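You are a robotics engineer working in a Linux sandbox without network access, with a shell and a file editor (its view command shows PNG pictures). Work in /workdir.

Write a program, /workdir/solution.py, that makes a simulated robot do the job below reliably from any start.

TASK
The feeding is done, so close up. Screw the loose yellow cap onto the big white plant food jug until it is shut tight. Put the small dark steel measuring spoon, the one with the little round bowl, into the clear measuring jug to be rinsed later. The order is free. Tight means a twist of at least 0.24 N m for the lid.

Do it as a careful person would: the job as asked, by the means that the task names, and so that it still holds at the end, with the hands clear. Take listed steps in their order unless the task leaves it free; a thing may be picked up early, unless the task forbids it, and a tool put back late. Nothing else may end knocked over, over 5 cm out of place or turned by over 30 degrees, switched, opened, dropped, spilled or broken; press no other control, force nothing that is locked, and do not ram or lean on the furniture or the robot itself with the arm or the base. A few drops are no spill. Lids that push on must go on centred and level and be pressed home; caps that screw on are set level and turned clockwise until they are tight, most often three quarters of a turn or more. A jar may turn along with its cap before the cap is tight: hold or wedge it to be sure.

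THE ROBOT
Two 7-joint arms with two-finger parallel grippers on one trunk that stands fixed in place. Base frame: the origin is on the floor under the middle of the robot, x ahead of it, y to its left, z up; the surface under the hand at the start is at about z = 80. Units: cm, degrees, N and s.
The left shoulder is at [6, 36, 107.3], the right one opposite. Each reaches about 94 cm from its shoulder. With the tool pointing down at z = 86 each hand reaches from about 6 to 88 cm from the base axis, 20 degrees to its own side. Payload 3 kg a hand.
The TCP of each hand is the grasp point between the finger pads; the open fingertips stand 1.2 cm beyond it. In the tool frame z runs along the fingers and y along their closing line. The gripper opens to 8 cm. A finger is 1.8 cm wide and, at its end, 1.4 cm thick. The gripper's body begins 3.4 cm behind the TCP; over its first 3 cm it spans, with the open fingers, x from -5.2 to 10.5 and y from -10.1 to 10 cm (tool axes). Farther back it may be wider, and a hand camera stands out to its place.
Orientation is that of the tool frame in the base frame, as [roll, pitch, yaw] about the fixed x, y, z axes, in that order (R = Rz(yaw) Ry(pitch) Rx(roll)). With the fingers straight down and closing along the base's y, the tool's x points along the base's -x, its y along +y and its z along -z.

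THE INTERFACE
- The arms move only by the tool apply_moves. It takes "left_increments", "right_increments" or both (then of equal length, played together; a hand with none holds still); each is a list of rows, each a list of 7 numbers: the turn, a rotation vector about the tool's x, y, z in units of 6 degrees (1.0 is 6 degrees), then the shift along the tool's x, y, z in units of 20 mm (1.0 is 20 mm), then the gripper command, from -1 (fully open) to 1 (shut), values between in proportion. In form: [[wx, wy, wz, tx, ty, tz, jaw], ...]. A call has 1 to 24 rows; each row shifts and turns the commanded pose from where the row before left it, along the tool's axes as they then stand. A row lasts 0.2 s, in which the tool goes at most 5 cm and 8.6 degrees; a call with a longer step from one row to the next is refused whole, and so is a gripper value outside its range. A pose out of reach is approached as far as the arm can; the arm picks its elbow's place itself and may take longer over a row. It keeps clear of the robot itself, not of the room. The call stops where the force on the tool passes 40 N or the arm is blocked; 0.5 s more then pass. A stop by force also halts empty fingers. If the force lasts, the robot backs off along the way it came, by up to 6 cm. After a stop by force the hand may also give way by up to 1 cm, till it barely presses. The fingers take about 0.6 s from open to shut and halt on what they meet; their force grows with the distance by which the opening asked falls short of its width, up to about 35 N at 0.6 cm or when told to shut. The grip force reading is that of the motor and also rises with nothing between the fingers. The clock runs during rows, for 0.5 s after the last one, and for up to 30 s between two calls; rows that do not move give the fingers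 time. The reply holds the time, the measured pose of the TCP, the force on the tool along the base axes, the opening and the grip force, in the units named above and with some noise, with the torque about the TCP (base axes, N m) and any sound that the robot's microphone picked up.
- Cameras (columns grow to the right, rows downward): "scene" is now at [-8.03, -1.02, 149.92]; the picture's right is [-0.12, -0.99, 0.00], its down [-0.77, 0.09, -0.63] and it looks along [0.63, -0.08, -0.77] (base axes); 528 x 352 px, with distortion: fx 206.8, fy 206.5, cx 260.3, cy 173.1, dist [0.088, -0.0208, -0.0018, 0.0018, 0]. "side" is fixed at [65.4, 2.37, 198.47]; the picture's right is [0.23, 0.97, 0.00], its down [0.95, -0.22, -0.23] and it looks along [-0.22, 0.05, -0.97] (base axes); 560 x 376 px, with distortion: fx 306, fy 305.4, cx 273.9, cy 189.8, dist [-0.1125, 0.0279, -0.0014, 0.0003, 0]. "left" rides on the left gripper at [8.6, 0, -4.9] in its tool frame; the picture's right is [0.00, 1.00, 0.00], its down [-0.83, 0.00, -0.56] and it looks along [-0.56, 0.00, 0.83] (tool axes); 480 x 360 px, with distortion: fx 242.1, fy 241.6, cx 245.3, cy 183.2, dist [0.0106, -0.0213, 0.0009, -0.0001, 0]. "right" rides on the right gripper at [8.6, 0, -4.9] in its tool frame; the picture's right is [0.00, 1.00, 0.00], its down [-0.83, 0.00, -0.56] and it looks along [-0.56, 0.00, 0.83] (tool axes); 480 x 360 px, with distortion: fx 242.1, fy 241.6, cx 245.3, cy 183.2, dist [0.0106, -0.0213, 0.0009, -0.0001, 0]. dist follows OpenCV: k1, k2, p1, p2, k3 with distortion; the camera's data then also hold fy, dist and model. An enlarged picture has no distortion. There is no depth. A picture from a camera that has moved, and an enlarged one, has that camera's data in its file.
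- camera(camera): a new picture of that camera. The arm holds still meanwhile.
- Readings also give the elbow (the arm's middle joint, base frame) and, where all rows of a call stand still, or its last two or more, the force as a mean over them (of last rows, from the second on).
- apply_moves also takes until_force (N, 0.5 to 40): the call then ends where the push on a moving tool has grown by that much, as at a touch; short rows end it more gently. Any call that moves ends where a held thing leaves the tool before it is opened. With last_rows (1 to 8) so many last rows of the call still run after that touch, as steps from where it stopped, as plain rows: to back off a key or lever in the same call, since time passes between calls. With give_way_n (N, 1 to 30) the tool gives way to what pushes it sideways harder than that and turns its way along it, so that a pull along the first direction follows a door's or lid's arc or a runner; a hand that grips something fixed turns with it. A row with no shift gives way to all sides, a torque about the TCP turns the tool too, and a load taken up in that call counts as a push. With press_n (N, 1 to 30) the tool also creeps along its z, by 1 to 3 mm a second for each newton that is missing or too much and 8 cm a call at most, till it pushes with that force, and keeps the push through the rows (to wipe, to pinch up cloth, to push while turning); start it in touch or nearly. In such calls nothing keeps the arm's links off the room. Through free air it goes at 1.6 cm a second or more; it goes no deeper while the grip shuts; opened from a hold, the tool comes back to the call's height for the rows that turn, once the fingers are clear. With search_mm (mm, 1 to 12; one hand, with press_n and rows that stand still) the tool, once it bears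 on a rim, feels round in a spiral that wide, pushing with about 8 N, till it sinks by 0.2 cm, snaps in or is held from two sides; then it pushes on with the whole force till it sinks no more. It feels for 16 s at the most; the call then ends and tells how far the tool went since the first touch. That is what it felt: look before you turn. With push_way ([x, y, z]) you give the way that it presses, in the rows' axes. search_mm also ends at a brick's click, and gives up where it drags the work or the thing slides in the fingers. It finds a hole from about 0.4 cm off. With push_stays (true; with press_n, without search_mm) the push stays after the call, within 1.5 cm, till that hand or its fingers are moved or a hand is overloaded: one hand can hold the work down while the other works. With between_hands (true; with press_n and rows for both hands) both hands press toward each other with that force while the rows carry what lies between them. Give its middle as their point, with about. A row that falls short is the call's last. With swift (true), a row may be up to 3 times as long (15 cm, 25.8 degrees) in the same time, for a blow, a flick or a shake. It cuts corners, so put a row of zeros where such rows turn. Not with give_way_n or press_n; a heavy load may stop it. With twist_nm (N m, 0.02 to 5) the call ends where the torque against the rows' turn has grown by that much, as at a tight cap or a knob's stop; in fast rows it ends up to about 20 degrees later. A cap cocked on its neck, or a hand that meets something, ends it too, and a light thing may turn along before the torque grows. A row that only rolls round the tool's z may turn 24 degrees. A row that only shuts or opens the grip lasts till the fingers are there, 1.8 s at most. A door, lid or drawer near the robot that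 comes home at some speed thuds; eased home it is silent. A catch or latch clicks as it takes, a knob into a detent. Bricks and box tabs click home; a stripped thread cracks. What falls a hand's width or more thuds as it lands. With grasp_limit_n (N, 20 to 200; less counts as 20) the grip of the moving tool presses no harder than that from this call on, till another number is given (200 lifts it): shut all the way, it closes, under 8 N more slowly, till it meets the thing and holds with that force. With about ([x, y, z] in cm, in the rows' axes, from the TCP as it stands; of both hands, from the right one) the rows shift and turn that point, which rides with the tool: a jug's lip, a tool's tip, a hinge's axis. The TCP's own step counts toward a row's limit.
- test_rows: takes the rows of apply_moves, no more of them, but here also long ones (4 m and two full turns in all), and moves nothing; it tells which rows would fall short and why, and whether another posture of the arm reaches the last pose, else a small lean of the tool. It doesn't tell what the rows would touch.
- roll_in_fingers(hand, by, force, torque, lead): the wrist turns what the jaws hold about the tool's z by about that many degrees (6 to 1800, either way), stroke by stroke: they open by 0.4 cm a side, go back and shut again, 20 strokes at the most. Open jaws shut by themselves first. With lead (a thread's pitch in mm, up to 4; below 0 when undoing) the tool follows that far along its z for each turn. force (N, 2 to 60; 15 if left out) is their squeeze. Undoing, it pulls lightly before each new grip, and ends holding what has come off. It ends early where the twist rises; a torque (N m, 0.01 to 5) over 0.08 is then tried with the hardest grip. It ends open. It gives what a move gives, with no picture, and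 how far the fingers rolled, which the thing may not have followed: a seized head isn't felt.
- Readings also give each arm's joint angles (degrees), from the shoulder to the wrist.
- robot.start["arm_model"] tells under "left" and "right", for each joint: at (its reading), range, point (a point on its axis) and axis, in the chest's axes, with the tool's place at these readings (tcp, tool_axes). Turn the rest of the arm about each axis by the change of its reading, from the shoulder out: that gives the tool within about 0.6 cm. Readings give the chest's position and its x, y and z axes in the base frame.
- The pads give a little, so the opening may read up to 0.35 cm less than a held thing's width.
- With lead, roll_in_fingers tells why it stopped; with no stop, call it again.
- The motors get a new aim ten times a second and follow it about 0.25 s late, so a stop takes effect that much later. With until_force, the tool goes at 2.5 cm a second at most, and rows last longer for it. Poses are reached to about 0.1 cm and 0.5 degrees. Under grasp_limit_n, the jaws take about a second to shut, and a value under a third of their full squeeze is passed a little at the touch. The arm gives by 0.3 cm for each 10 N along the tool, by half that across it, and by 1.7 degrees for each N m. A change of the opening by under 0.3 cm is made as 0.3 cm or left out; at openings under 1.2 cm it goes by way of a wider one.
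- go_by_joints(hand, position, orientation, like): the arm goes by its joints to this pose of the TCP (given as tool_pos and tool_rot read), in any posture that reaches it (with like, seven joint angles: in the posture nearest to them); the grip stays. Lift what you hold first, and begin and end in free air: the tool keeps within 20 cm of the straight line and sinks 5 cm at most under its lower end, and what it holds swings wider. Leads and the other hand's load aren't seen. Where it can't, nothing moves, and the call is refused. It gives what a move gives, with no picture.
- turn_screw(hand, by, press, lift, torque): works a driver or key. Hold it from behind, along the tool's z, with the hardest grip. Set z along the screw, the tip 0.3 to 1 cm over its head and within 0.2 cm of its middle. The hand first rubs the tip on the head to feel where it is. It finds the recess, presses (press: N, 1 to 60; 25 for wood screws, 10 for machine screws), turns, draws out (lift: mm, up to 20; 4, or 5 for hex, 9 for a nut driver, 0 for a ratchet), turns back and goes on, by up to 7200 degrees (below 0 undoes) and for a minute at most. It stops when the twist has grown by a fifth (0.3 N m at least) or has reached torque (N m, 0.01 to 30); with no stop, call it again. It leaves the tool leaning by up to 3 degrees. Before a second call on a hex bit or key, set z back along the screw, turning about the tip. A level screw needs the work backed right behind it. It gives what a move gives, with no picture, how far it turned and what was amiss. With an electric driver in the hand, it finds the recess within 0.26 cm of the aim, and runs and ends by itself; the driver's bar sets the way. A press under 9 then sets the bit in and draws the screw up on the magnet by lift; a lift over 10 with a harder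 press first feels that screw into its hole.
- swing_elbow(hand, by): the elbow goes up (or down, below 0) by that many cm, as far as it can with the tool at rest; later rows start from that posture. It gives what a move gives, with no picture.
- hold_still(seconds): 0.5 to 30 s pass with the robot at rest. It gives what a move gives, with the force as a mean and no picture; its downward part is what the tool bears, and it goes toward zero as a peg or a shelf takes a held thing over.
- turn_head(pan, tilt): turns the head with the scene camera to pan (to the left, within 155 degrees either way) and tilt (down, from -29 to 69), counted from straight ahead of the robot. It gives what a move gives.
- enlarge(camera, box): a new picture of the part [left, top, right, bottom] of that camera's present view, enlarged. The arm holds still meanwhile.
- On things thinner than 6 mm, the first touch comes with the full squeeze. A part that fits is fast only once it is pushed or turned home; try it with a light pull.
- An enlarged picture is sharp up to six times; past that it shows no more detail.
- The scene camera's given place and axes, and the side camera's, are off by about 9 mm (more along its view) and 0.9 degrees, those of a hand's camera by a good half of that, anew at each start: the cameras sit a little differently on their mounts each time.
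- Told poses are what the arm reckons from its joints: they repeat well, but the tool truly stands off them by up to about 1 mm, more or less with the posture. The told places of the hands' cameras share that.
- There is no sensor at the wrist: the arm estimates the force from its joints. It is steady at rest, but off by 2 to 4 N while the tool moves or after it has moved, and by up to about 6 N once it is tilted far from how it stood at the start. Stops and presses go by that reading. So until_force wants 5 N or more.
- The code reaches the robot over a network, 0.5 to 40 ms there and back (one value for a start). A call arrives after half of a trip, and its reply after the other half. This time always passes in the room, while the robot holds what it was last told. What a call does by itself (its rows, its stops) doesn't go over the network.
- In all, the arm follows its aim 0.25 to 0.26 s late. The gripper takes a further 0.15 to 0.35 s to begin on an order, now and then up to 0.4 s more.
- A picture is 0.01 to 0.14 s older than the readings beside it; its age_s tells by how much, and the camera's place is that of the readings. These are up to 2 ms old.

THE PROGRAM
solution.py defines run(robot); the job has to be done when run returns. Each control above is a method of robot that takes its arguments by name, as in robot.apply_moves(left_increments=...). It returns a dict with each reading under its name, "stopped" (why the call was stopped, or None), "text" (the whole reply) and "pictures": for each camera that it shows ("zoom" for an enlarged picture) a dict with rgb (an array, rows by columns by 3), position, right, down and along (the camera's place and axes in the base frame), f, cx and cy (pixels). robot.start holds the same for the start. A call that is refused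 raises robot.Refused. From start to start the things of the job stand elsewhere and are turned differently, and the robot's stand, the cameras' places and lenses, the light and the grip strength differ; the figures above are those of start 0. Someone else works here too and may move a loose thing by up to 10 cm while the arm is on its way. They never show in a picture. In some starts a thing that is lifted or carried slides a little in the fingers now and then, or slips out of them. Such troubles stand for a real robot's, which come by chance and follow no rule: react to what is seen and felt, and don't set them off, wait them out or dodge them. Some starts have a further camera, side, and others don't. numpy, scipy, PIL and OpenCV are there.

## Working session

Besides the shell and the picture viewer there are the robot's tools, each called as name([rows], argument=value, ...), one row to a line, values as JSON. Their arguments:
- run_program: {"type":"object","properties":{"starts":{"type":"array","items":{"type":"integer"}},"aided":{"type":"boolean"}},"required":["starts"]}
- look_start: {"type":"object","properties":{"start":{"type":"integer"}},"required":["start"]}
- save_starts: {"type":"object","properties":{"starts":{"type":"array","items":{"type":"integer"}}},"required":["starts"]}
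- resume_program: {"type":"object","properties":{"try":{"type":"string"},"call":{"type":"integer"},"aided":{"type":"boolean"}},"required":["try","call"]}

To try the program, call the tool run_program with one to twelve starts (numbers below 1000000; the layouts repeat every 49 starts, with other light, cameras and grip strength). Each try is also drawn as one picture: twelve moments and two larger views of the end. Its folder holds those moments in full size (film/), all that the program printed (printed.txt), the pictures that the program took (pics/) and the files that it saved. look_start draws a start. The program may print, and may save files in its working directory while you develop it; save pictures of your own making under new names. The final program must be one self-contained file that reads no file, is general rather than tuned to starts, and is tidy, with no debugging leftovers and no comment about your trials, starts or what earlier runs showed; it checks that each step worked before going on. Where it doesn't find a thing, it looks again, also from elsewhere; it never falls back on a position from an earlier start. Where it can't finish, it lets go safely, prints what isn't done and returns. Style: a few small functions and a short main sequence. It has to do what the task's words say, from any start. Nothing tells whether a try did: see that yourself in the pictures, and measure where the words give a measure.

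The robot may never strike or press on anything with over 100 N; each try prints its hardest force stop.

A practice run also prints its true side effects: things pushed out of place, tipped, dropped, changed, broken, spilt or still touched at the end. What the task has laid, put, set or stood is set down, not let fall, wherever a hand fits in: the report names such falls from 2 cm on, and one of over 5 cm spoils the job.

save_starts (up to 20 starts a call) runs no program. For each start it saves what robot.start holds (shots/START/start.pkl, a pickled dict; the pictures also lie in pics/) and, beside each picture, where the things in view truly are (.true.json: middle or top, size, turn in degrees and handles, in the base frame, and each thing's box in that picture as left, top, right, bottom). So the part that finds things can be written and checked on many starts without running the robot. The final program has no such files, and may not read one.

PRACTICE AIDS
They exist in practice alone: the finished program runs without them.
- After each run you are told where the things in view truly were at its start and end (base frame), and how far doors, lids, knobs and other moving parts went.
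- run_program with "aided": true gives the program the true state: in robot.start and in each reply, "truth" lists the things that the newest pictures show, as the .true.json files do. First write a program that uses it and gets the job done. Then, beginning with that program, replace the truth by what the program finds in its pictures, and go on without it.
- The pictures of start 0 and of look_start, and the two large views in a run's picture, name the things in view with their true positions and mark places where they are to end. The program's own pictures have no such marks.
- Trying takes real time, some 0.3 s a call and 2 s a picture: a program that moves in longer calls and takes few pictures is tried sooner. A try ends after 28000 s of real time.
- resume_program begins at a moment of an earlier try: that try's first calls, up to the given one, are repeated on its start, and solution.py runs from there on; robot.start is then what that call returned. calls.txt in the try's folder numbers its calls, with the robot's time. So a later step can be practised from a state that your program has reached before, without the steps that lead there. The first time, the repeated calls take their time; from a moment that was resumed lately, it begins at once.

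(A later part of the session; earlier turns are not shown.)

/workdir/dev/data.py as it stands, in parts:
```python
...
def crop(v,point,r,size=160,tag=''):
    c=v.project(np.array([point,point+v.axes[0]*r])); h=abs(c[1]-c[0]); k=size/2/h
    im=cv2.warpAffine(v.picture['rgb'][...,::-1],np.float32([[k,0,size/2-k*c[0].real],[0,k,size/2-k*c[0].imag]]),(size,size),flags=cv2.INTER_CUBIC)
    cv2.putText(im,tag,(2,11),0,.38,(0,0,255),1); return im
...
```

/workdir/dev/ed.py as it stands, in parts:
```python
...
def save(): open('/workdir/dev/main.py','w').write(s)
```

```bash
cd /workdir; cat solution.py | sed -n 1,430p
```

```text
"""Puts the measuring spoon into the measuring jug and screws the cap onto the plant food jug.

Lengths are in cm, angles in degrees. A place is (x, y, yaw). "Beaker" is the clear measuring jug.
"""
import itertools
from functools import partial
from typing import NamedTuple

import cv2
import numpy as np
from scipy.spatial.transform import Rotation

UP = np.array([0.0, 0.0, 1.0])
TABLE = 80.0
BENCH = np.array([56.0, 0.0, TABLE])  # the middle of the work area
NECK_TOP, RIM_TOP = TABLE + 26.8, TABLE + 14.6
CAP_HEIGHT, CAP_RADIUS = 2.2, 2.4
CAP_GRIP = 1.6  # the TCP's height over the cap's lower edge
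REACH = 70  # from shoulder to wrist, with the elbow still bent
TRIES = 10
CAMERA, SIGHT = np.array([8.6, 0.0, -4.9]), np.array([-0.56, 0.0, 0.83])  # a hand's camera, in tool axes


class Trouble(Exception):
    """A step did not work."""


# Geometry

def direction(degrees):
    a = np.radians(degrees)
    return np.stack([np.cos(a), np.sin(a), 0 * a], -1)


def azimuth(vector):
    return np.degrees(np.arctan2(vector[1], vector[0]))


def turn(vector):
    return cv2.Rodrigues(np.asarray(vector, float))[0]


def at(place, height):
    return np.array([place[0], place[1], height])


def apart(a, b):
    return np.hypot(a[0] - b[0], a[1] - b[1])


def grid(*axes):
    return np.array(list(itertools.product(*axes)), float)


def strokes(corners):
    return np.stack([corners[:-1], corners[1:]], 1)


def line(start, end, count=8):
    return strokes(np.linspace(start, end, count + 1))


def ring(radius, height, count=24):
    return strokes(radius * direction(np.linspace(0, 360, count + 1)) + height * UP)


def mirrored(model):
    return np.vstack([model, model * [1, -1, 1]])


def placed(model, places):
    """The model's points at each of the places."""
    x, y, yaw = places.reshape(-1, 3).T.reshape(3, -1, *[1] * (model.ndim - 1))
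    flat = (model[..., 0] + 1j * model[..., 1]) * np.exp(1j * np.radians(yaw)) + x + 1j * y
    return np.stack(np.broadcast_arrays(flat.real, flat.imag, model[..., 2]), -1)


def climb(score, start, steps):
    """Pattern search for the nearest peak of a score that takes many candidates at once."""
    best, moves = np.array(start, float), grid(*[(0, -s, s) if s else (0,) for s in steps])
    for _ in range(4):
        for _ in range(8):
            scores = score(best + moves)
            best = best + moves[scores.argmax()]
            if scores.argmax() == 0:
                break
        moves = moves / 2
    return best, float(scores.max())


# Seeing: each thing is a set of short strokes that should lie along edges of the picture.
# "Cap" is the cap on the bench, "lid" the cap on the jug, "neck" the jug's open mouth.

NECK = np.vstack([ring(2.0, NECK_TOP), ring(2.09, NECK_TOP - 1.1, 16)])
RINGS = {'cap': ring(2.3, TABLE + CAP_HEIGHT), 'lid': ring(2.3, NECK_TOP + 0.5), 'neck': NECK, 'jug': NECK,
         'spoon': ring(1.96, TABLE + 1.9), 'beaker': np.vstack([ring(5.88, RIM_TOP), ring(4.92, TABLE + 0.1, 16)])}
SPOON_HANDLE = mirrored(line((-1.7, 1.35, TABLE + 1.75), (-9.4, 0.85, TABLE + 0.3), 14))
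SPOON = np.vstack([RINGS['spoon'], SPOON_HANDLE])
BEAKER_HANDLE = (RIM_TOP - 1.6) * UP + [line((6.3, 1, 0), (9.2, 1, 0)), line((6.3, -1, 0), (9.2, -1, 0)),
                                        strokes(direction(np.linspace(-50, 50, 9)) * 1.2 + [8.7, 0, 0])]
FINGERS = mirrored(np.vstack([
    line((.88, 4.9, .96), (.88, 4.9, -.55), 12), line((.88, 4.82, -.55), (-.88, 4.82, -.55)),
    line((.88, 4.83, -.55), (.88, 5.53, -1.7), 6), line((.88, 4, .96), (.88, 5.38, .96), 10),
    line((.88, 5.38, .96), (.88, 5.38, -.55), 6), line((-.88, 4, -.55), (-.88, 4.7, -.55), 6)]))
GOOD_FIT = {'cap': 0.3, 'lid': 0.3, 'spoon': 0.33, 'neck': 0.3, 'jug': 0.28, 'beaker': 0.21}


class View:
    """A picture with its camera, and the direction and clarity of its edges."""

    def __init__(self, picture, shift=0.0, roll=0.0):
        self.picture = picture
        self.eye = np.array(picture['position']) + shift
        self.axes = np.array([picture['right'], picture['down'], picture['along']])
        self.axes = self.axes @ turn(np.radians(roll) * self.axes[2]).T
        self.rgb = cv2.GaussianBlur(picture['rgb'].astype(np.float32), (0, 0), 0.8)
        edges = ((cv2.Sobel(self.rgb, -1, 0, 1) - 1j * cv2.Sobel(self.rgb, -1, 1, 0)) ** 2).sum(2)
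        strength = np.abs(edges)
        edges /= strength + cv2.GaussianBlur(strength, (0, 0), 2) + 3 * np.median(strength) + 20
        self.edges = np.float32(np.dstack([edges.real, edges.imag]))

    def project(self, points):
        """Pixels, as column + i row."""
        x, y, z = np.moveaxis(np.float32(points - self.eye) @ np.float32(self.axes.T), -1, 0)
        z = np.maximum(z, np.hypot(x, y) / 2 + 1e-3)
        x, y, p = x / z, y / z, self.picture
        k1, k2, p1, p2, k3 = p.get('dist', [0] * 5)
        r = x * x + y * y
        bulge = 1 + r * (k1 + r * (k2 + r * k3)) + 2 * (p1 * y + p2 * x)
        return p['cx'] + p['f'] * (x * bulge + p2 * r) + 1j * (p['cy'] + p.get('fy', p['f']) * (y * bulge + p1 * r))

    def agreement(self, models):
        """How well each model's strokes lie along edges."""
        ends = self.project(models)
        way = np.exp(2j * np.angle(ends[..., 1] - ends[..., 0]))
        edges = sample(self.edges, ends.mean(-1))
        return (edges[..., 0] * way.real + edges[..., 1] * way.imag).mean(-1)

    def colours(self, place, radius, height):
        return sample(self.rgb, self.project(placed(ring(radius, height)[:, 0], place)))[0]

    def fit(self, model, place, turning=0):
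        return climb(lambda places: self.agreement(placed(model, places)), place, (0.1, 0.1, turning))


def sample(image, pixels):
    flat = np.complex64(pixels.reshape(-1, pixels.shape[-1]))
    return cv2.remap(image, flat.real.copy(), flat.imag.copy(), cv2.INTER_LINEAR).reshape(*pixels.shape, -1)


def yellowness(rgb):
    return (rgb[..., :2].min(-1) - rgb[..., 2]) / (rgb.max(-1) + 20)


def mount_error(picture, tcp, R):
    """Where the open fingers show in a hand's picture tells how its camera is shifted and rolled."""
    view = View(picture)
    eye, along = (view.eye - tcp) @ R, view.axes[2] @ R

    def score(errors):
        rolls = Rotation.from_rotvec(np.radians(errors[:, 3:]) * along).as_matrix()
        seen = eye + (FINGERS - eye - errors[:, None, None, :3]) @ rolls[:, None]
        return view.agreement(tcp + seen @ R.T)

    errors = grid(*[np.arange(-1.6, 1.61, 0.125)] * 3, [0])
    peaks = [climb(score, errors[i], (0.06, 0.06, 0.06, 0.5)) for i in np.argsort(-score(errors))[:5]]
    return max(peaks, key=lambda peak: peak[1])


def ring_peaks(view, rings, near, span):
    """The places within span of near where level rings fit the picture best."""
    p = view.picture
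    rows, columns = np.indices(view.rgb.shape[:2])[:, ::2, ::2]
    rays = np.dstack([(columns - p['cx']) / p['f'], (rows - p['cy']) / p['f'], np.ones(rows.shape)]) @ view.axes
    places = (view.eye + rays * (rings[0, 0, 2] - view.eye[2]) / np.minimum(rays[..., 2:], -1e-3)) * [1, 1, 0]
    within = np.abs(places[..., :2] - near[:2]).max(-1) < span
    scores = np.zeros(rows.shape, np.float32)
    for row in np.flatnonzero(within.any(1)):
        scores[row, within[row]] = view.agreement(rings + places[row, within[row]][:, None, None])
    peaks = (scores == cv2.dilate(scores, np.ones((3, 3)))) & (scores > 0.05)
    return places[peaks][np.argsort(-scores[peaks])[:12]]


def jug_outline(eye):
    """The near edge of the jug's foot and its two sides, as seen from eye, in the jug's own axes."""
    way = direction(np.linspace(0, 360, 49))
    foot = strokes(way / np.linalg.norm(way / [8.26, 5.8, 1], 5.3, 1)[:, None] + (TABLE + 1.3) * UP)
    near = np.cross(eye - foot[:, 0], foot[:, 1] - foot[:, 0])[:, 2] > 0
    return np.vstack([foot[near]] + [line(end + 2 * UP, end + 12 * UP) for end in foot[near != np.roll(near, 1), 0]])


def judge_cap(view, place, score, top):
    wall, around = yellowness(view.colours(place, 2.3, top - 0.7)), yellowness(view.colours(place, 4.5, top - 1.2))
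    return place, score * (np.percentile(wall, 80) - np.median(around) > 0.1)


def judge_spoon(view, place, _, yaw, doubt):
    """Its bowl is round and dark; seen from close by it gleams or is darker than a shadow.

    A handle that hardly shows is believed only if it points the expected way.
    """
    turned = grid(place[:1], place[1:2], yaw + np.arange(-doubt, doubt + 1, 3))
    place, score = view.fit(SPOON, turned[view.agreement(placed(SPOON, turned)).argmax()], 1)
    rim, handle = [view.agreement(placed(part, place))[0] for part in (RINGS['spoon'], SPOON_HANDLE)]
    around, *bowl = [view.colours(place, radius, TABLE + height).mean(-1)
                     for radius, height in ((3.3, 1), (1.5, 1.9), (0.9, 1.5), (0.4, 1.5))]
    dark = np.median(bowl[0]) < 0.65 * np.median(around)
    steel = max(np.percentile(bowl, 95), np.percentile(around, 20)) > 2 * np.percentile(bowl, 10)
    believed = handle > 0.25 or abs(place[2] - yaw) < 12
    far = np.linalg.norm(view.eye - at(place, TABLE)) > 65
    return place, (score + rim) / 2 * (rim > 0.28 and dark and (steel and believed or far))


def judge_jug(view, place, score):
    best, shifts = (0.0, 0), grid(*[np.arange(-1.2, 1.3, 0.4)] * 2, [0])
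    for yaw in range(0, 180, 4):
        body = jug_outline((view.eye - place) @ turn(np.radians(yaw) * UP))
        if len(body):
            best = max(best, (view.agreement(placed(body, place + shifts + yaw * UP)).max(), yaw))
    return place + best[1] * UP, (score + best[0]) / 2


def judge_beaker(view, place, score):
    turned = place + grid([0], [0], range(0, 360, 2))
    parts = view.agreement(placed(BEAKER_HANDLE, turned))
    return turned[(parts.min(1) + parts.mean(1)).argmax()], score


def find(view, name, near, span):
    """The place of a thing within span of near, or None. A wide search asks for a better fit."""
    judge = {'cap': partial(judge_cap, top=TABLE + CAP_HEIGHT), 'lid': partial(judge_cap, top=NECK_TOP + 0.5),
             'spoon': partial(judge_spoon, yaw=near[2], doubt=15 if span <= 2 else 180),
             'jug': judge_jug, 'beaker': judge_beaker}
    found = [view.fit(RINGS[name], place) for place in ring_peaks(view, RINGS[name], near, span)]
    if name in judge:
        found = [judge[name](view, *candidate) for candidate in found]
    place, score = max(found, key=lambda candidate: candidate[1], default=(None, 0))
    return place if score > GOOD_FIT[name] + 0.04 * (span > 10) else None


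def shows_inside(view, place):
    """Whether the cap lies upside down: the whole far edge of its floor then shows through its mouth."""
    arc = strokes(2.05 * direction(azimuth(place - view.eye) + np.linspace(-75, 75, 16)) + (TABLE + 0.3) * UP)
    thirds = arc.reshape(3, -1, 2, 3)
    return climb(lambda places: view.agreement(placed(thirds, places)).min(1), place, (0.1, 0.1, 0))[1] > 0.18


def shows_dark_bowl(view, place):
    """Whether something in the beaker is much darker than any shadow beside it."""
    offsets = grid(*[np.arange(-10, 10, 0.25)] * 2, [0])
    radii = np.linalg.norm(offsets, axis=1)
    brightness = sample(view.rgb, view.project(at(place, TABLE + 1.5) + offsets)).mean(-1)
    inside, beside = brightness[radii < 4.6], brightness[np.abs(radii - 8) < 2]
    return np.percentile(inside, 0.2) < 0.64 * np.percentile(beside, 3)


# Moving

# Balls around the forearm (inward, back from the wrist, radius) and the hand (tool axes, radius).
FOREARM = np.array([(-0.5, 0, 5.2), (4, 0, 5.2), (8.2, 0, 5), (9, 6, 3.6), (8.5, 10, 3.3), (8, 14, 3.3),
                    (5.2, 18, 4.5), (0.5, 22, 5.7), (0, 28, 5.7), (0, 34, 5.7)])
HAND = np.array([(0, 0, z, 4.6) for z in (-13, -17, -21, -24.5)]
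                + [(0, y, -5.5, 2) for y in np.linspace(-8.3, 8.3, 9)]
                + [(0, y, z, 3) for y in np.linspace(-7.5, 7.5, 5) for z in (-8, -11)]
                + [(0, y, z, 1.1) for y in (-5, 0, 5) for z in (0, -2)]
                + [(8.7, 0, -5.3, 2), (5.5, 0, -8, 1.5), (-3.6, 0, -7.4, 1.9), (-3.6, 0, -9.5, 1.9)])


class Posture(NamedTuple):
    """The fingers point down, the camera behind them looking toward heading; lean swings them forward."""
    position: np.ndarray
    heading: float
    lean: float = 0.0
    roll: float = 0.0

    @property
    def axes(self):
        return Rotation.from_euler('zyz', [self.roll, 180 - self.lean, self.heading], degrees=True).as_matrix()

    def moved(self, by):
        return self._replace(position=self.position + by)

    def backed(self, length):
        return self.moved(-length * self.axes[:, 2])

    def resembles(self, other):
        return apart(self.position, other.position) < 3 and np.trace(self.axes.T @ other.axes) > 2.88


def viewpoint(target, heading, lean, height):
    """The posture at a height from which the hand's camera has the target in the middle of its picture."""
    posture = Posture(target, heading, lean)
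    sight, camera = posture.axes @ SIGHT, posture.axes @ CAMERA
    return posture.moved(sight * (height + camera[2] - target[2]) / sight[2] - camera)


class Arm:
    """One arm: where it can reach, and its moves, each of which checks its outcome."""

    def __init__(self, robot, name, readings):
        model, chest = robot.start['arm_model'][name], np.array(robot.start['chest position'])
        self.robot, self.name, self.readings, self.side = robot, name, readings, 1 if name == 'left' else -1
        self.zero, self.limits = np.array(model['at']), np.array(model['range']) + [6, -6]
        self.points, self.axes = np.array(model['point']) + chest, np.array(model['axis'])
        self.axes /= np.linalg.norm(self.axes, axis=1, keepdims=True)
        self.tcp, self.tool = model['tcp'] + chest, Rotation.from_matrix(np.transpose(model['tool_axes'])).as_matrix()
        self.shoulder = self.points[0]
        self.rest = Posture(np.array([36.0, 50.0 * self.side, TABLE + 55]), 0, -20)
        self.mount = mount_error(robot.start['pictures'][name], *self.pose())[0]
        self.jaw = -1.0
        self.source = None  # the posture in which the held thing stood on the bench
        self.refused = []  # postures to which the robot found no way

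    def read(self, what):
        return np.array(self.readings[f'{self.name}_{what}'], float)

    def pose(self):
        return self.read('tool_pos'), Rotation.from_euler('xyz', self.read('tool_rot'), degrees=True).as_matrix()

    def height(self):
        return self.read('tool_pos')[2]

    def posture(self):
        position, R = self.pose()
        heading, spin = azimuth(R[:, 2]), azimuth([R[1, 1] - R[0, 0], -R[1, 0] - R[0, 1]])
        return Posture(position, heading, azimuth([-R[2, 2], np.hypot(*R[:2, 2])]), heading - spin)

    def bearing(self, place):
        return azimuth(place - self.shoulder)

    def stretch(self, posture):
        """How far the wrist is from the shoulder, and its bearing."""
        flange = posture.backed(20.7).position
        out = np.cross(posture.axes[:, 2], direction(self.bearing(flange) + 90))
        return np.linalg.norm(flange - 8.8 * out / np.linalg.norm(out) - self.shoulder), self.bearing(flange)

    def forward(self, joints):
        """The tool's position and axes, and each joint's point and axis."""
        R, t, points, axes = np.eye(3), np.zeros(3), [], []
        for point, axis, angle in zip(self.points, self.axes, np.radians(joints - self.zero)):
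            points.append(R @ point + t)
            axes.append(R @ axis)
            R = R @ turn(axis * angle)
            t = points[-1] - R @ point
        return R @ self.tcp + t, R @ self.tool, np.array(points), np.array(axes)

    def solve(self, posture):
        """The joint angles of a posture with the elbow straight up, or None if it is out of reach."""
        stretch, bearing = self.stretch(posture)
        if stretch > REACH + 2 or apart(posture.position, self.shoulder) < 14:
            return None
        if any(map(posture.resembles, self.refused)):
            return None
        R, across, spin = posture.axes, direction(bearing + 90), posture.heading - posture.roll - bearing
        joints = np.array([-self.side * bearing, 20, 0, 100, 0, 70, self.side * spin])
        for _ in range(40):
            tcp, tool, points, axes = self.forward(joints)
            elbow = points[3]
            error = np.r_[posture.position - tcp, 20 * cv2.Rodrigues(R @ tool.T)[0].ravel(),
                          across @ (self.shoulder - elbow)]
            if np.linalg.norm(error) < 0.03:
                joints[6] = (joints[6] - self.limits[6, 0]) % 360 + self.limits[6, 0]
                within = (joints >= self.limits[:, 0]).all() and (joints <= self.limits[:, 1]).all()
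                return joints if within and joints[3] > 38 else None
            jacobian = np.vstack([np.cross(axes, tcp - points).T, 20 * axes.T,
                                  np.cross(axes, elbow - points) @ across * (np.arange(7) < 3)])
            step = np.degrees(jacobian.T @ np.linalg.solve(jacobian @ jacobian.T + 0.3 * np.eye(7), error))
            joints = joints + step * min(1, 20 / np.abs(step).max())
        return None

    def column(self, posture, height):
        """Postures from this one up to a height, drawn toward the shoulder as far as reach asks."""
        limit, rise, path = max(REACH, self.stretch(posture)[0]), max(height - posture.position[2], 0), [posture]
        for _ in range(3):
            posture = posture.moved(rise / 3 * UP)
            for _ in range(4):
                stretch, bearing = self.stretch(posture)
                posture = posture.moved(min(limit - stretch, 0) * direction(bearing))
            path.append(posture)
        return path

    def balls(self, joints):
        tcp, tool, points, axes = self.forward(joints)
        elbow, wrist = points[3], points[4]
        back = axes[4] * np.sign(axes[4] @ (elbow - wrist))
        centres = [tcp + HAND[:, :3] @ tool.T, wrist - self.side * FOREARM[:, :1] * axes[5] + FOREARM[:, 1:2] * back,
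                   elbow + np.outer([-6, 0, 6], axes[3])]
        return np.vstack(centres), np.r_[HAND[:, 3], FOREARM[:, 2], 6, 6, 6]

    def call(self, control, **arguments):
        """Runs a control of the robot; gives the reason why it was stopped, if it was."""
        self.readings.update(getattr(self.robot, control)(**arguments))
        stopped = self.readings['stopped'] or ''
        if 'left the tool' in stopped or self.source and self.read('width') < 0.8:
            raise Trouble('the thing slipped out of the fingers')
        return stopped

    def rows(self, rows, **options):
        rows = [[*map(float, row), self.jaw] for row in rows]
        return self.call('apply_moves', **{f'{self.name}_increments': rows}, **options)

    def grip(self, width):
        self.jaw, self.source = 1 - min(width, 8) / 4, None
        self.rows(np.zeros((2, 6)))
        return float(self.read('width'))

    def slide(self, *path, step, **options):
        """Moves the tool in straight lines through the postures; tells whether it was stopped on the way."""
        (start, tool), rows = self.pose(), []
        for posture in path:
            spin = Rotation.from_matrix(tool.T @ posture.axes).as_rotvec()
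            shift = (posture.position - start) @ tool
            count = int(max(np.linalg.norm(shift) / step, np.degrees(np.linalg.norm(spin)) / 7)) + 1
            rows += [np.r_[np.degrees(spin) / 6, shift @ turn(spin * i / count) / 2] / count for i in range(count)]
            start, tool = posture.position, posture.axes
        return any(self.rows(rows[i:i + 24], **options) for i in range(0, len(rows), 24))

    def move(self, *path, step=3.0, **options):
        if self.slide(*path, step=step, **options) or np.linalg.norm(self.pose()[0] - path[-1].position) > 1:
            raise Trouble(f'the {self.name} hand did not get through')

    def touch(self, posture, slack=0.4):
        """Goes gently down to a posture or till it meets something; tells whether it came within slack of it.

        The force reading is noisy, so it goes on once after an early stop.
        """
        for _ in range(2):
            self.slide(posture, step=0.3, until_force=5)
            if self.height() < posture.position[2] + slack:
                return True
```

```bash
cd /workdir; cat solution.py | sed -n 430,870p
```

```text
                return True
        return False

    def swing(self, joints):
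        tcp, tool = self.forward(joints)[:2]
        yaw = azimuth(tool[:, 0])
        R = turn(-np.radians(yaw) * UP) @ tool
        angles = np.array([azimuth([R[1, 1], -R[1, 2]]), azimuth([R[0, 0], -R[2, 0]]), yaw])
        if self.call('go_by_joints', hand=self.name, position=tcp.tolist(), orientation=angles.tolist(),
                     like=joints.tolist()):
            raise Trouble(f'the {self.name} arm was stopped on its way')

    def go(self, posture):
        """Goes through free air, by the joints; in two halves if the robot finds no way in one."""
        goal = self.solve(posture)
        try:
            self.swing(goal)
        except self.robot.Refused:
            self.swing((self.read('joint angles') + goal) / 2)
            self.swing(goal)

    def release(self):
        """Opens a little, rises clear, and opens fully."""
        self.grip(float(self.read('width')) + 1.5)
        self.move(*self.column(self.posture(), self.height() + 8)[1:], step=1.5)
        self.grip(8)

    def view(self, zoom=False):
        """A picture from the hand's camera, or an enlarged one of its middle."""
        p = self.robot.camera(camera=self.name)['pictures'][self.name]
        if zoom:
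            box = np.array([p['cx'], p['cy']] * 2) + p['f'] / np.array([-6, -8, 6, 8])
            p = self.robot.enlarge(camera=self.name, box=box.astype(int).tolist())['pictures']['zoom']
        return View(p, self.pose()[1] @ self.mount[:3], self.mount[3])


# Upright blocks that hold each jug: middle, half length, half width, rounding, height.
BLOCKS = {'jug': np.array([(0, 6.5, 3.9, 2, 21.3), (0, 3.5, 2, 2, 23.3), (0, 6.3, 0, 1.3, 24.6), (0, 0, 0, 2.4, 27.4)]),
          'beaker': np.array([(0, 0, 0, 6.1, 14.7), (-5.5, 0, 0, 1.7, 14.7), (7, 2, 0, 1.2, 13.8)])}
# Lean and turn of the hand for pictures from above, and for slanted ones.
SIDES = [(-26, 0), (-10, 0), (-10, 50), (-10, -50), (5, 0)]
SLANTS = [(0, aside) for aside in (0, 40, -40, 80, -80)]


def beyond(a, b):
    """The distance from a corner, given how far one is outside each of its two sides."""
    return np.hypot(np.maximum(a, 0), np.maximum(b, 0)) + np.minimum(np.maximum(a, b), 0)


def choose(options, room, ample):
    """The first of the options that has ample room, else the one with the most."""
    best, most = None, 0.2
    for option in options:
        gap = room(*option)
        if gap > most + 0.15:
            best, most = option, gap
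        if most > ample:
            break
    if best is None:
        raise Trouble('there is no room for the arm')
    return best


class Bench:
    """The robot's two arms and what is known of the things in front of it."""

    def __init__(self, robot):
        self.robot, self.readings = robot, dict(robot.start)
        self.arms = [Arm(robot, name, self.readings) for name in ('left', 'right')]
        self.places, self.tight = {}, False
        self.tried = []  # postures that have not led to a grasp

    def other(self, arm):
        return self.arms[arm is self.arms[0]]

    def by_distance(self, place):
        return sorted(self.arms, key=lambda arm: apart(arm.shoulder, place))

    def clearance(self, arm, joints):
        """The smallest gap between the arm and the two jugs."""
        if joints is None:
            return -np.inf
        centres, radii = arm.balls(joints)
        gaps = [(centres[:, 2] - radii).min() - TABLE + 5]
        for name in BLOCKS.keys() & self.places.keys():
            place = self.places[name]
            x, y, z = ((centres - at(place, TABLE)) @ turn(np.radians(place[2]) * UP)).T
            for middle, length, width, rounding, height in BLOCKS[name]:
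                beside = beyond(np.abs(x - middle) - length, np.abs(y) - width) - rounding
                gaps.append((beyond(beside, z - height) - radii).min())
        return min(gaps)

    def room(self, arm, *postures):
        """The smallest gap in the postures and on the way up from the first."""
        path = arm.column(postures[0], postures[0].position[2] + 14) + [*postures[1:]]
        return min(self.clearance(arm, arm.solve(posture)) for posture in path)

    def route_room(self, arm, up, down):
        start, path = arm.solve(up[-1]), [arm.solve(posture) for posture in down]
        if path[-1] is None:
            return -np.inf
        crossing = np.linspace(arm.read('joint angles') if start is None else start, path[-1], 16)
        return min(min(self.clearance(arm, joints) for joints in crossing) - 3,
                   *(self.clearance(arm, joints) for joints in path))

    def cross(self, arm, goal):
        """Rises, crosses over by the joints as low as is safe, and comes down."""
        start = arm.posture()
        routes = ((arm, arm.column(start, height), arm.column(goal, height))
                  for height in TABLE + np.array([26, 32, 38, 44, 50]))
        _, up, down = choose(routes, self.route_room, 1.5)
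        if up[-1].position[2] > start.position[2] + 0.5:
            arm.move(*up[1:])
        arm.go(down[-1])
        if down[-1].position[2] > goal.position[2] + 0.5:
            arm.move(*down[-2::-1], step=2, until_force=10)

    def park(self, *arms):
        for arm in arms or self.arms:
            if np.linalg.norm(arm.pose()[0] - arm.rest.position) > 2:
                self.cross(arm, arm.rest)

    def travel(self, arm, goal):
        self.park(self.other(arm))
        try:
            self.cross(arm, goal)
        except self.robot.Refused:
            arm.refused.append(goal)
            raise

    def head_view(self, centre, half):
        """An enlarged picture of the part of the bench around centre."""
        self.park()
        self.robot.turn_head(pan=0, tilt=48)
        whole = View(self.robot.camera(camera='scene')['pictures']['scene'])
        pixels = whole.project(at(centre, TABLE) + grid([-half, half], [-half, half], [0, 12]))
        box = np.clip([pixels.real.min(), pixels.imag.min(), pixels.real.max(), pixels.imag.max()],
                      0, whole.rgb.shape[1::-1] * 2)
        return View(self.robot.enlarge(camera='scene', box=box.astype(int).tolist())['pictures']['zoom'])

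    def hand_views(self, target, sides=SIDES, zoom=False):
        """Pictures of a point from above, each from another side."""
        for lean, aside in sides:
            for arm in self.by_distance(target):
                posture = viewpoint(target, arm.bearing(target) + aside, lean, TABLE + 40)
                if arm.solve(posture) is not None:
                    self.travel(arm, posture)
                    yield arm.view(zoom)
                    break

    def lookouts(self):
        """Pictures of the whole bench: from the head first, then from the hands."""
        yield self.head_view(BENCH, 38)
        for centre in BENCH + grid([-12, 15], [20, -20], [0]):
            yield self.head_view(centre, 24)
        for centre in BENCH + grid([-12, 15], [16, -16], [0]):
            yield from itertools.islice(self.hand_views(centre), 1)

    def guesses(self, name):
        """Places where a thing may be: where it was last, then wherever a lookout shows it."""
        if name in self.places:
            yield self.places[name]
        for view in self.lookouts():
            place = find(view, name, BENCH, 48)
            if place is not None:
                yield place

    def locate(self, name):
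        """Finds a thing and measures its place from above; gives that picture."""
        for guess in self.guesses(name):
            for view in itertools.islice(self.hand_views(at(guess, RINGS[name][0, 0, 2])), 3):
                if self.look(view, name, guess, 7):
                    return view
        raise Trouble(f"can't find the {name}")

    def look(self, view, name, guess, doubt=2):
        """Notes a thing's place if a hand's picture shows it near the guess; tells whether it does."""
        for part in ('lid', 'neck') if name == 'jug' else (name,):
            place = find(view, part, guess, doubt)
            if place is not None:
                self.places[name] = at(place, guess[2]) if name == 'jug' else place
                return True
        return False

    def approach(self, name, options, ample):
        """Brings a hand close to a thing for a last look. Gives the arm and its corrected posture.

        Postures that have failed twice come last.
        """
        options = sorted(options, key=lambda option: sum(map(option[1].resembles, self.tried)) // 2)
        arm, work, lookout = choose(options, self.room, ample)
        self.tried.append(work)
        self.travel(arm, lookout)
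        planned = self.places[name]
        if not self.look(arm.view(), name, planned):
            raise Trouble(f'the {name} is not where it was')
        spin = self.places[name][2] - planned[2] if name == 'spoon' else 0
        position = at(self.places[name], 0) + turn(np.radians(spin) * UP) @ (work.position - at(planned, 0))
        return arm, work._replace(position=position, heading=work.heading + spin)

    def take(self, arm, name, grasp, width):
        """Shuts the fingers on a thing that is about that wide."""
        if abs(arm.grip(0) - width) > 0.7:
            raise Trouble(f'the {name} is not in the fingers')
        arm.source, self.tried = grasp, []

    def let_go(self):
        """Puts what is still held back where it stood, or as near to there as the arm can, and opens both hands."""
        shifts = sorted(grid(*[range(-10, 11, 5)] * 2, [0]), key=np.linalg.norm)
        for arm in self.arms:
            source = arm.source
            if source and arm.grip(0) > 0.8:
                arm.source = source
                options = [(arm, source.moved(shift)._replace(heading=source.heading + aside))
                           for shift in shifts for aside in range(0, 360, 30)]
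                source = choose(options, self.room, 1)[1]
                self.travel(arm, source.moved(5 * UP))
                arm.touch(source)
            if arm.jaw > -1:
                arm.release()


# The spoon

def spoon_releases(bench, arm, lean):
    """The spoon, taken with this lean, dips into the beaker; the hand leans out toward the middle of the bench."""
    rim, more = at(bench.places['beaker'], RIM_TOP), max(-lean, 0)
    for heading in azimuth(BENCH - rim) + np.array([30, 0, 55, -30, -60]):
        above = Posture(rim - 2.5 * direction(heading) + (4.9 + 0.08 * more) * UP, heading, -48 - more)
        yield arm, above, viewpoint(rim + 1.5 * direction(heading), heading, -24, RIM_TOP + 15)


def spoon_grasps(bench):
    """By the handle or by the bowl; first by the end that lies toward the middle of the bench."""
    bowl, yaw = at(bench.places['spoon'], TABLE + 1.45), bench.places['spoon'][2]
    ends = sorted([(bowl - 8.1 * direction(yaw), yaw), (bowl, yaw + 180)], key=lambda end: apart(end[0], BENCH))
    for end, lean, arm in itertools.product(ends, (10, 0, 18, -6, -15, -25), bench.by_distance(bowl)):
        if any(bench.room(*option) > 2 for option in spoon_releases(bench, arm, lean)):
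            yield arm, Posture(*end, lean), Posture(*end, lean).moved(9 * UP)


def pick_up_spoon(bench):
    bench.locate('spoon')
    arm, grasp = bench.approach('spoon', spoon_grasps(bench), 1.5)
    width = 2.0 if apart(grasp.position, bench.places['spoon']) > 4 else 3.9
    arm.grip(width + 2)
    if not arm.touch(grasp.moved(-0.6 * UP), 1.1):
        raise Trouble('the hand met something above the spoon')
    grasp = grasp._replace(position=at(grasp.position, arm.height() + 0.15))
    arm.move(grasp)
    bench.take(arm, 'spoon', grasp, width)
    return arm


def put_spoon_in_beaker(bench):
    bench.locate('jug')
    bench.locate('beaker')
    arm = pick_up_spoon(bench)
    _, above = bench.approach('beaker', spoon_releases(bench, arm, arm.source.lean), 3)
    arm.move(above.moved(5 * UP), above.moved(-4 * UP), step=1.4)
    arm.release()


def spoon_is_in_beaker(bench):
    return shows_dark_bowl(bench.locate('beaker'), bench.places['beaker'])


# The cap

def neck_postures(bench, arms, lean):
    above = at(bench.places['jug'], NECK_TOP + 4)
    return [(arm, Posture(above, arm.bearing(above) + aside, lean))
            for aside in (0, -40, 40, -80, 80, -120, 120, 180) for arm in arms]


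def cap_grasps(bench, upside_down):
    """The arm nearer to the jug is to end up with the cap."""
    position, arms = at(bench.places['cap'], TABLE + CAP_GRIP), bench.by_distance(bench.places['jug'])
    for lean, arm in itertools.product((0, 10, -10, 20, -20, -35, -50), arms[::-1] if upside_down else arms):
        if upside_down or any(bench.room(*option) > 1 for option in neck_postures(bench, [arm], lean)):
            for aside in sorted(range(-180, 180, 15), key=abs):
                grasp = Posture(position, arm.bearing(position) + aside, lean)
                yield arm, grasp, grasp.moved(7 * UP)


def grip_cap(bench, grasps, ample):
    arm, grasp = bench.approach('cap', grasps, ample)
    if not arm.touch(grasp):
        raise Trouble('the hand met something above the cap')
    bench.take(arm, 'cap', grasp, 2 * CAP_RADIUS)
    return arm, grasp


def edge_grasps(bench):
    """Shallow grasps, off the cap's middle toward the side to which the hand leans."""
    top = at(bench.places['cap'], TABLE + CAP_HEIGHT)
    for lean, arm, heading in itertools.product((26, -58), bench.by_distance(top), range(0, 360, 15)):
        grasp = Posture(top - 0.8 * np.sign(lean) * direction(heading), heading, lean)
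        yield arm, grasp, grasp.moved(7 * UP)


def slide_cap_clear(bench):
    """Draws the cap away from a jug that leaves no room for a proper grasp."""
    arm, grasp = grip_cap(bench, edge_grasps(bench), 1.5)
    away = -np.sign(grasp.lean) * direction(grasp.heading)
    arm.slide(grasp.moved(7 * away + 0.1 * UP), step=0.5, until_force=10)
    bench.places['cap'] = at(arm.pose()[0], 0)
    arm.release()


def cap_is_upside_down(bench):
    place = bench.places['cap']
    for view in bench.hand_views(at(place, TABLE + 1), SLANTS, zoom=True):
        seen = find(view, 'cap', place, 2)
        if seen is not None:
            return shows_inside(view, seen)
    return False


def pick_up_cap(bench):
    """Gives the arm that holds the cap with its mouth away from the hand."""
    bench.locate('cap')
    if not any(bench.room(*option) > 1 for option in cap_grasps(bench, False)):
        slide_cap_clear(bench)
        bench.locate('cap')
    upside_down = cap_is_upside_down(bench)
    arm, _ = grip_cap(bench, cap_grasps(bench, upside_down), 2)
    return hand_over(bench, arm) if upside_down else arm


def meetings(giver, taker):
    """Postures in which the hands face each other along the axis of the held cap."""
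    spots = sorted(grid([40, 48, 56], [-10, 0, 10], [TABLE + 39]), key=lambda spot: apart(spot, giver.source.position))
    for spot, flip, roll in itertools.product(spots, (1, -1), (90, -90)):
        offer = Posture(spot, 90 * flip * giver.side, giver.source.lean - 90 * flip)
        take = Posture(spot, 90 * taker.side, -90, roll).backed(2 * CAP_GRIP - CAP_HEIGHT)
        if abs(offer.lean) <= 90:
            yield giver, offer, take


def hand_over(bench, giver):
    """The other hand takes the cap from the opposite side, which turns it over."""
    def room(_, offer, take):
        return min(bench.room(giver, offer), bench.room(taker, take, take.backed(9)))

    taker, source = bench.other(giver), giver.source
    _, offer, take = choose(meetings(giver, taker), room, 4)
    bench.cross(giver, offer)
    bench.cross(taker, take.backed(9))
    try:
        taker.move(take, step=1)
        bench.take(taker, 'cap', source._replace(lean=0), 2 * CAP_RADIUS)
    finally:
        free = giver if taker.source else taker
        free.grip(8)
        free.move(free.posture().backed(9))
    return taker


def set_cap_on_neck(bench, arm):
    """Lowers the cap level; if it lands on the rim, feels for the seat."""
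    _, above = choose(neck_postures(bench, [arm], arm.source.lean), bench.room, 2)
    bench.travel(arm, above)
    arm.touch(above.moved(-4.7 * UP), 3)
    if arm.height() > NECK_TOP + 0.5:
        arm.rows(np.zeros((3, 6)), press_n=8, search_mm=6, push_way=(-UP @ above.axes).tolist())
    if abs(arm.height() - NECK_TOP) > 0.5:
        raise Trouble('the cap did not go onto the neck')
    arm.release()


def cap_is_on_jug(bench):
    """Also centres the jug's place: seen from two opposite sides, the camera's own errors cancel."""
    view = bench.locate('jug')
    first = bench.places['jug']
    for view in bench.hand_views(at(first, NECK_TOP), [(-26, 180)]):
        bench.look(view, 'jug', first)
    bench.places['jug'] = (first + bench.places['jug']) / 2
    return find(view, 'lid', first, 2) is not None


def tighten_cap(bench):
    """Turns the cap till it resists; one that binds early is cocked, and is turned back."""
    arm, above = choose(neck_postures(bench, bench.by_distance(bench.places['jug']), 0), bench.room, 2)
    bench.travel(arm, above)
    if not arm.touch(above.moved(-4 * UP)):
        raise Trouble('the hand met something beside the cap')
    stopped = arm.call('roll_in_fingers', hand=arm.name, by=540, force=30, torque=0.4, lead=4)
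    rolled = bench.readings['fingers rolled']
    bench.tight = 'torque' in stopped and rolled > 150
    if 'torque' in stopped and not bench.tight:
        arm.call('roll_in_fingers', hand=arm.name, by=-rolled - 60, force=30, lead=-4)
    arm.release()


def close_jug(bench):
    if not cap_is_on_jug(bench):
        set_cap_on_neck(bench, pick_up_cap(bench))
        if not cap_is_on_jug(bench):
            raise Trouble('the cap did not stay on the neck')
    tighten_cap(bench)


def jug_is_shut(bench):
    return bench.tight and cap_is_on_jug(bench)


# The job

def attempt(bench, step):
    """Takes a step, starting with empty hands; a trouble ends it."""
    try:
        bench.let_go()
        return step(bench)
    except (Trouble, bench.robot.Refused) as trouble:
        print(f'{step.__name__}: {trouble}')
        return False


def achieve(bench, step, check):
    for _ in range(TRIES):
        attempt(bench, step)
        if attempt(bench, check):
            return True
    return False


def run(robot):
    bench = Bench(robot)
    if not achieve(bench, put_spoon_in_beaker, spoon_is_in_beaker):
        print('Not done: the spoon is not in the measuring jug.')
    if not achieve(bench, close_jug, jug_is_shut):
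        print('Not done: the cap is not screwed tight on the plant food jug.')
    attempt(bench, Bench.park)
```

```bash
cd /workdir; ls runs/050_start1052 runs/050_start1052/film runs/050_start1052/pics
```

```text
runs/050_start1052:
calls.txt
film
film.png
pics
printed.txt
solution.py

runs/050_start1052/film:
00_0s.png
01_14s.png
02_22s.png
03_42s.png
04_60s.png
05_76s.png
06_81s.png
07_100s.png
08_121s.png
09_149s.png
10_178s.png
11_230s.png

runs/050_start1052/pics:
000_left.json
000_left.png
000_right.json
000_right.png
000_scene.json
000_scene.png
000_side.json
000_side.png
005_scene.json
005_scene.png
006_zoom.json
006_zoom.png
008_right.json
008_right.png
012_scene.json
012_scene.png
013_zoom.json
013_zoom.png
015_left.json
015_left.png
019_scene.json
019_scene.png
020_zoom.json
020_zoom.png
022_left.json
022_left.png
027_left.json
027_left.png
037_left.json
037_left.png
046_left.json
046_left.png
050_right.json
050_right.png
053_right.json
053_right.png
057_scene.json
057_scene.png
058_zoom.json
058_zoom.png
060_left.json
060_left.png
063_left.json
063_left.png
064_zoom.json
064_zoom.png
070_right.json
070_right.png
082_right.json
082_right.png
084_right.json
084_right.png
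088_left.json
088_left.png
090_left.json
090_left.png
091_zoom.json
091_zoom.png
097_right.json
097_right.png
112_right.json
112_right.png
114_right.json
114_right.png
125_right.json
125_right.png
127_right.json
127_right.png
```

View /workdir/runs/050_start1052/film.png

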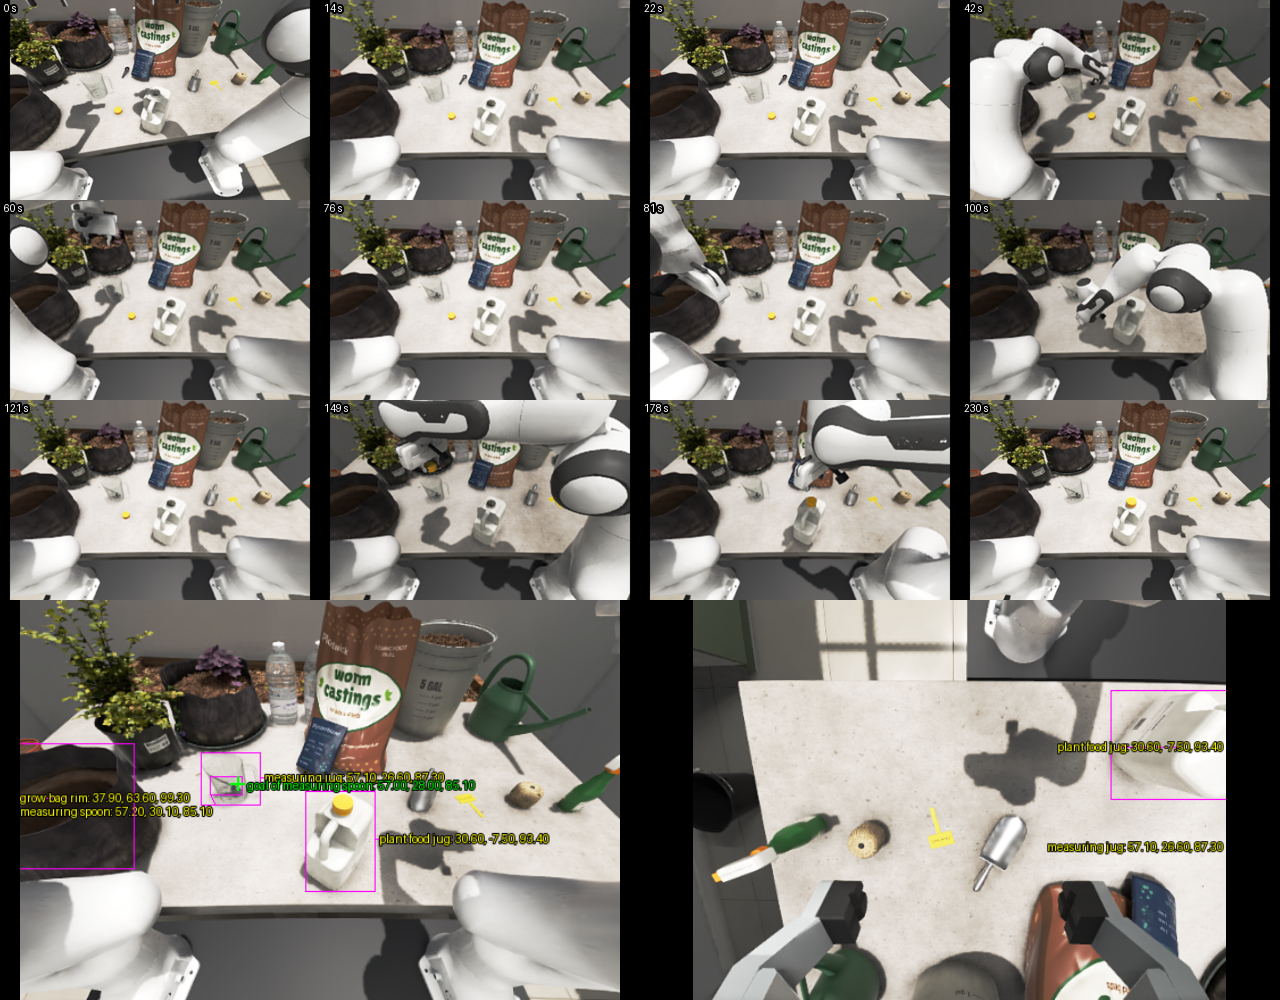

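```bash
cd /workdir; cat dev/build.sh dev/buildq.sh dev/final.sh; ls dev; cat dev/debug*.py | head -120
```

```text
cd /workdir && cat dev/main.py dev/debug.py > solution.py && python3 -c "import ast;ast.parse(open('solution.py').read())"
# main.py with a probe's run, and logging
cd /workdir; python3 -c "
s=open('dev/main.py').read(); open('solution.py','w').write(s[:s.index('def run(robot):')]+open('$1').read()+open('dev/debug.py').read())"
cd /workdir && grep -v "note(" dev/main.py > solution.py && python3 -c "import ast;ast.parse(open('solution.py').read())" && wc -l solution.py && awk 'length>120{print FILENAME": "FNR" too long"}' solution.py
a.png
b.png
base.py
build.sh
buildp.sh
buildq.sh
data.py
debug.py
ed.py
ev.py
final.sh
fing.pkl
kin.py
main.py
main_v1.py
main_v2.py
main_v3.py
main_v4.py
main_v5.py
main_v6.py
main_v7.py
mont.py
motion.py
pics.py
probe.py
probe2.py
probe3.py
probe4.py
probe5.py
probe6.py
probe7.py
probe8.py
probe9.py
resume.txt
see.py
sheet.py
show.py
sum.sh
summ.py
t1.py
t10.py
t11.py
t12.py
t13.py
t14.py
t15.py
t16.py
t17.py
t18.py
t19.py
t2.py
t20.py
t21.py
t22.py
t23.py
t24.py
t25.py
t26.py
t27.py
t28.py
t3.py
t30.py
t31.py
t32.py
t33.py
t34.py
t35.py
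t36.py
t37.py
t38.py
t39.py
t4.py
t40.py
t41.py
t42.py
t43.py
t5.py
t50.py
t51.py
t52.py
t6.py
t7.py
t8.py
t9.py
world.py


import pickle as _pickle
import traceback as _traceback
_LOG, _TRUTH = [], {}
np.set_printoptions(precision=2, suppress=True, linewidth=200)
_NAMES = {'cap': 'lid', 'jug': 'plant food jug', 'neck': 'plant food jug', 'lid': 'lid', 'beaker': 'measuring jug', 'spoon': 'measuring spoon'}


def _write(text):
    with open('notes.txt', 'a') as f:
        f.write(text + '\n')


def note(*things):
    extra = ''
    if things[:2] == ('find', 'lid') and things[3] == 0: return
    if things[0] == 'find' and things[2] is not None and _NAMES[things[1]] in _TRUTH:
        t = _TRUTH[_NAMES[things[1]]]
        c = np.array(t['centre'], float)
        if things[1] == 'spoon': c = c + 4.1 * direction(t['yaw'])
        if things[1] == 'beaker': c = c - 1.5 * direction(t['yaw'])
        extra = f" ERR {things[2][:2] - c[:2]} yaw {t['yaw']}"
    _write('    ' + ' '.join(f'{t:.2f}' if isinstance(t, (float, np.floating)) else str(t) for t in things) + extra)


class _Spy:
    def __init__(self, robot):
        self._robot, self.start, self.Refused, self._n = robot, robot.start, robot.Refused, 0
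        self._truth(robot.start)

    def _truth(self, reply):
        for t in reply.get('truth') or []:
            old = _TRUTH.get(t['name'])
            if t['name'] in _NAMES.values() and (old is None or np.abs(np.subtract(old['centre'], t['centre'])).max() > 0.25 or abs(old['yaw'] - t['yaw']) > 1.5 or abs(old['tilt'] - t['tilt']) > 1.5):
                _write(f"    TRUTH {t['name']} {t['centre']} yaw {t['yaw']} tilt {t['tilt']}")
                _TRUTH[t['name']] = t
            elif t['name'] in _NAMES.values():
                old['centre'] = t['centre']

    def __getattr__(self, name):
        def call(**k):
            self._n += 1
            try:
                r = getattr(self._robot, name)(**k)
            except self.Refused as e:
                _write(f'{self._n} {name} REFUSED {e} {k}' + '<'.join(f.name for f in _traceback.extract_stack()[-2:-9:-1]) + str({a: b for a, b in _LAST.items() if 'joint' in a}))
                raise
            who = '<'.join(f.name for f in _traceback.extract_stack()[-2:-7:-1] if f.name not in ('call', 'rows', '<genexpr>', 'run', '_run'))
            h = k.get('hand') or ('left' if 'left_increments' in k else 'right' if 'right_increments' in k else None)
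            text = f'{self._n} {name} {who}'
            if h:
                heard = [l for l in r['text'].splitlines() if l.startswith('heard')]
                text += f" t={r['time']} {h} {r[h + '_tool_pos']} {r[h + '_tool_rot']} w={r[h + '_width']} F={r[h + '_force']} T={r[h + '_wrist_torque']} {r['stopped'] or ''} {heard or ''}"
            _write(text)
            self._truth(r)
            if r.get('pictures'):
                _LOG.append((self._n, who, k, r['pictures'], r.get('truth'), dict(_LAST)))
            elif 'left_tool_pos' in r:
                _LAST.update({a: b for a, b in r.items() if a.startswith(('left_', 'right_'))})
            return r
        return call


_LAST = {}
_run = run


def run(robot):
    try:
        _run(_Spy(robot))
    except Exception:
        print(_traceback.format_exc()[-900:])
    finally:
        _pickle.dump(({k: v for k, v in robot.start.items()}, _LOG), open('log.pkl', 'wb'))
```

```bash
cd /workdir; cat > dev/ends.py <<'EOF'
import sys, glob
from PIL import Image, ImageDraw
run = sys.argv[1]
dirs = sorted(glob.glob(f'/workdir/runs/{run}_start*'))
W, H = 480, 320
cols = 4
sheet = Image.new('RGB', (cols * W, ((len(dirs) + cols - 1) // cols) * H))
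for i, d in enumerate(dirs):
    im = Image.open(d + '/film.png').convert('RGB').crop((100, 640, 560, 947)).resize((W, H), Image.LANCZOS)
    ImageDraw.Draw(im).text((4, 4), d.split('start')[1], fill=(255, 0, 0))
    sheet.paste(im, (i % cols * W, i // cols * H))
sheet.save('/workdir/dev/a.png')
EOF
python3 dev/ends.py 050
```

```text
(no output)
```

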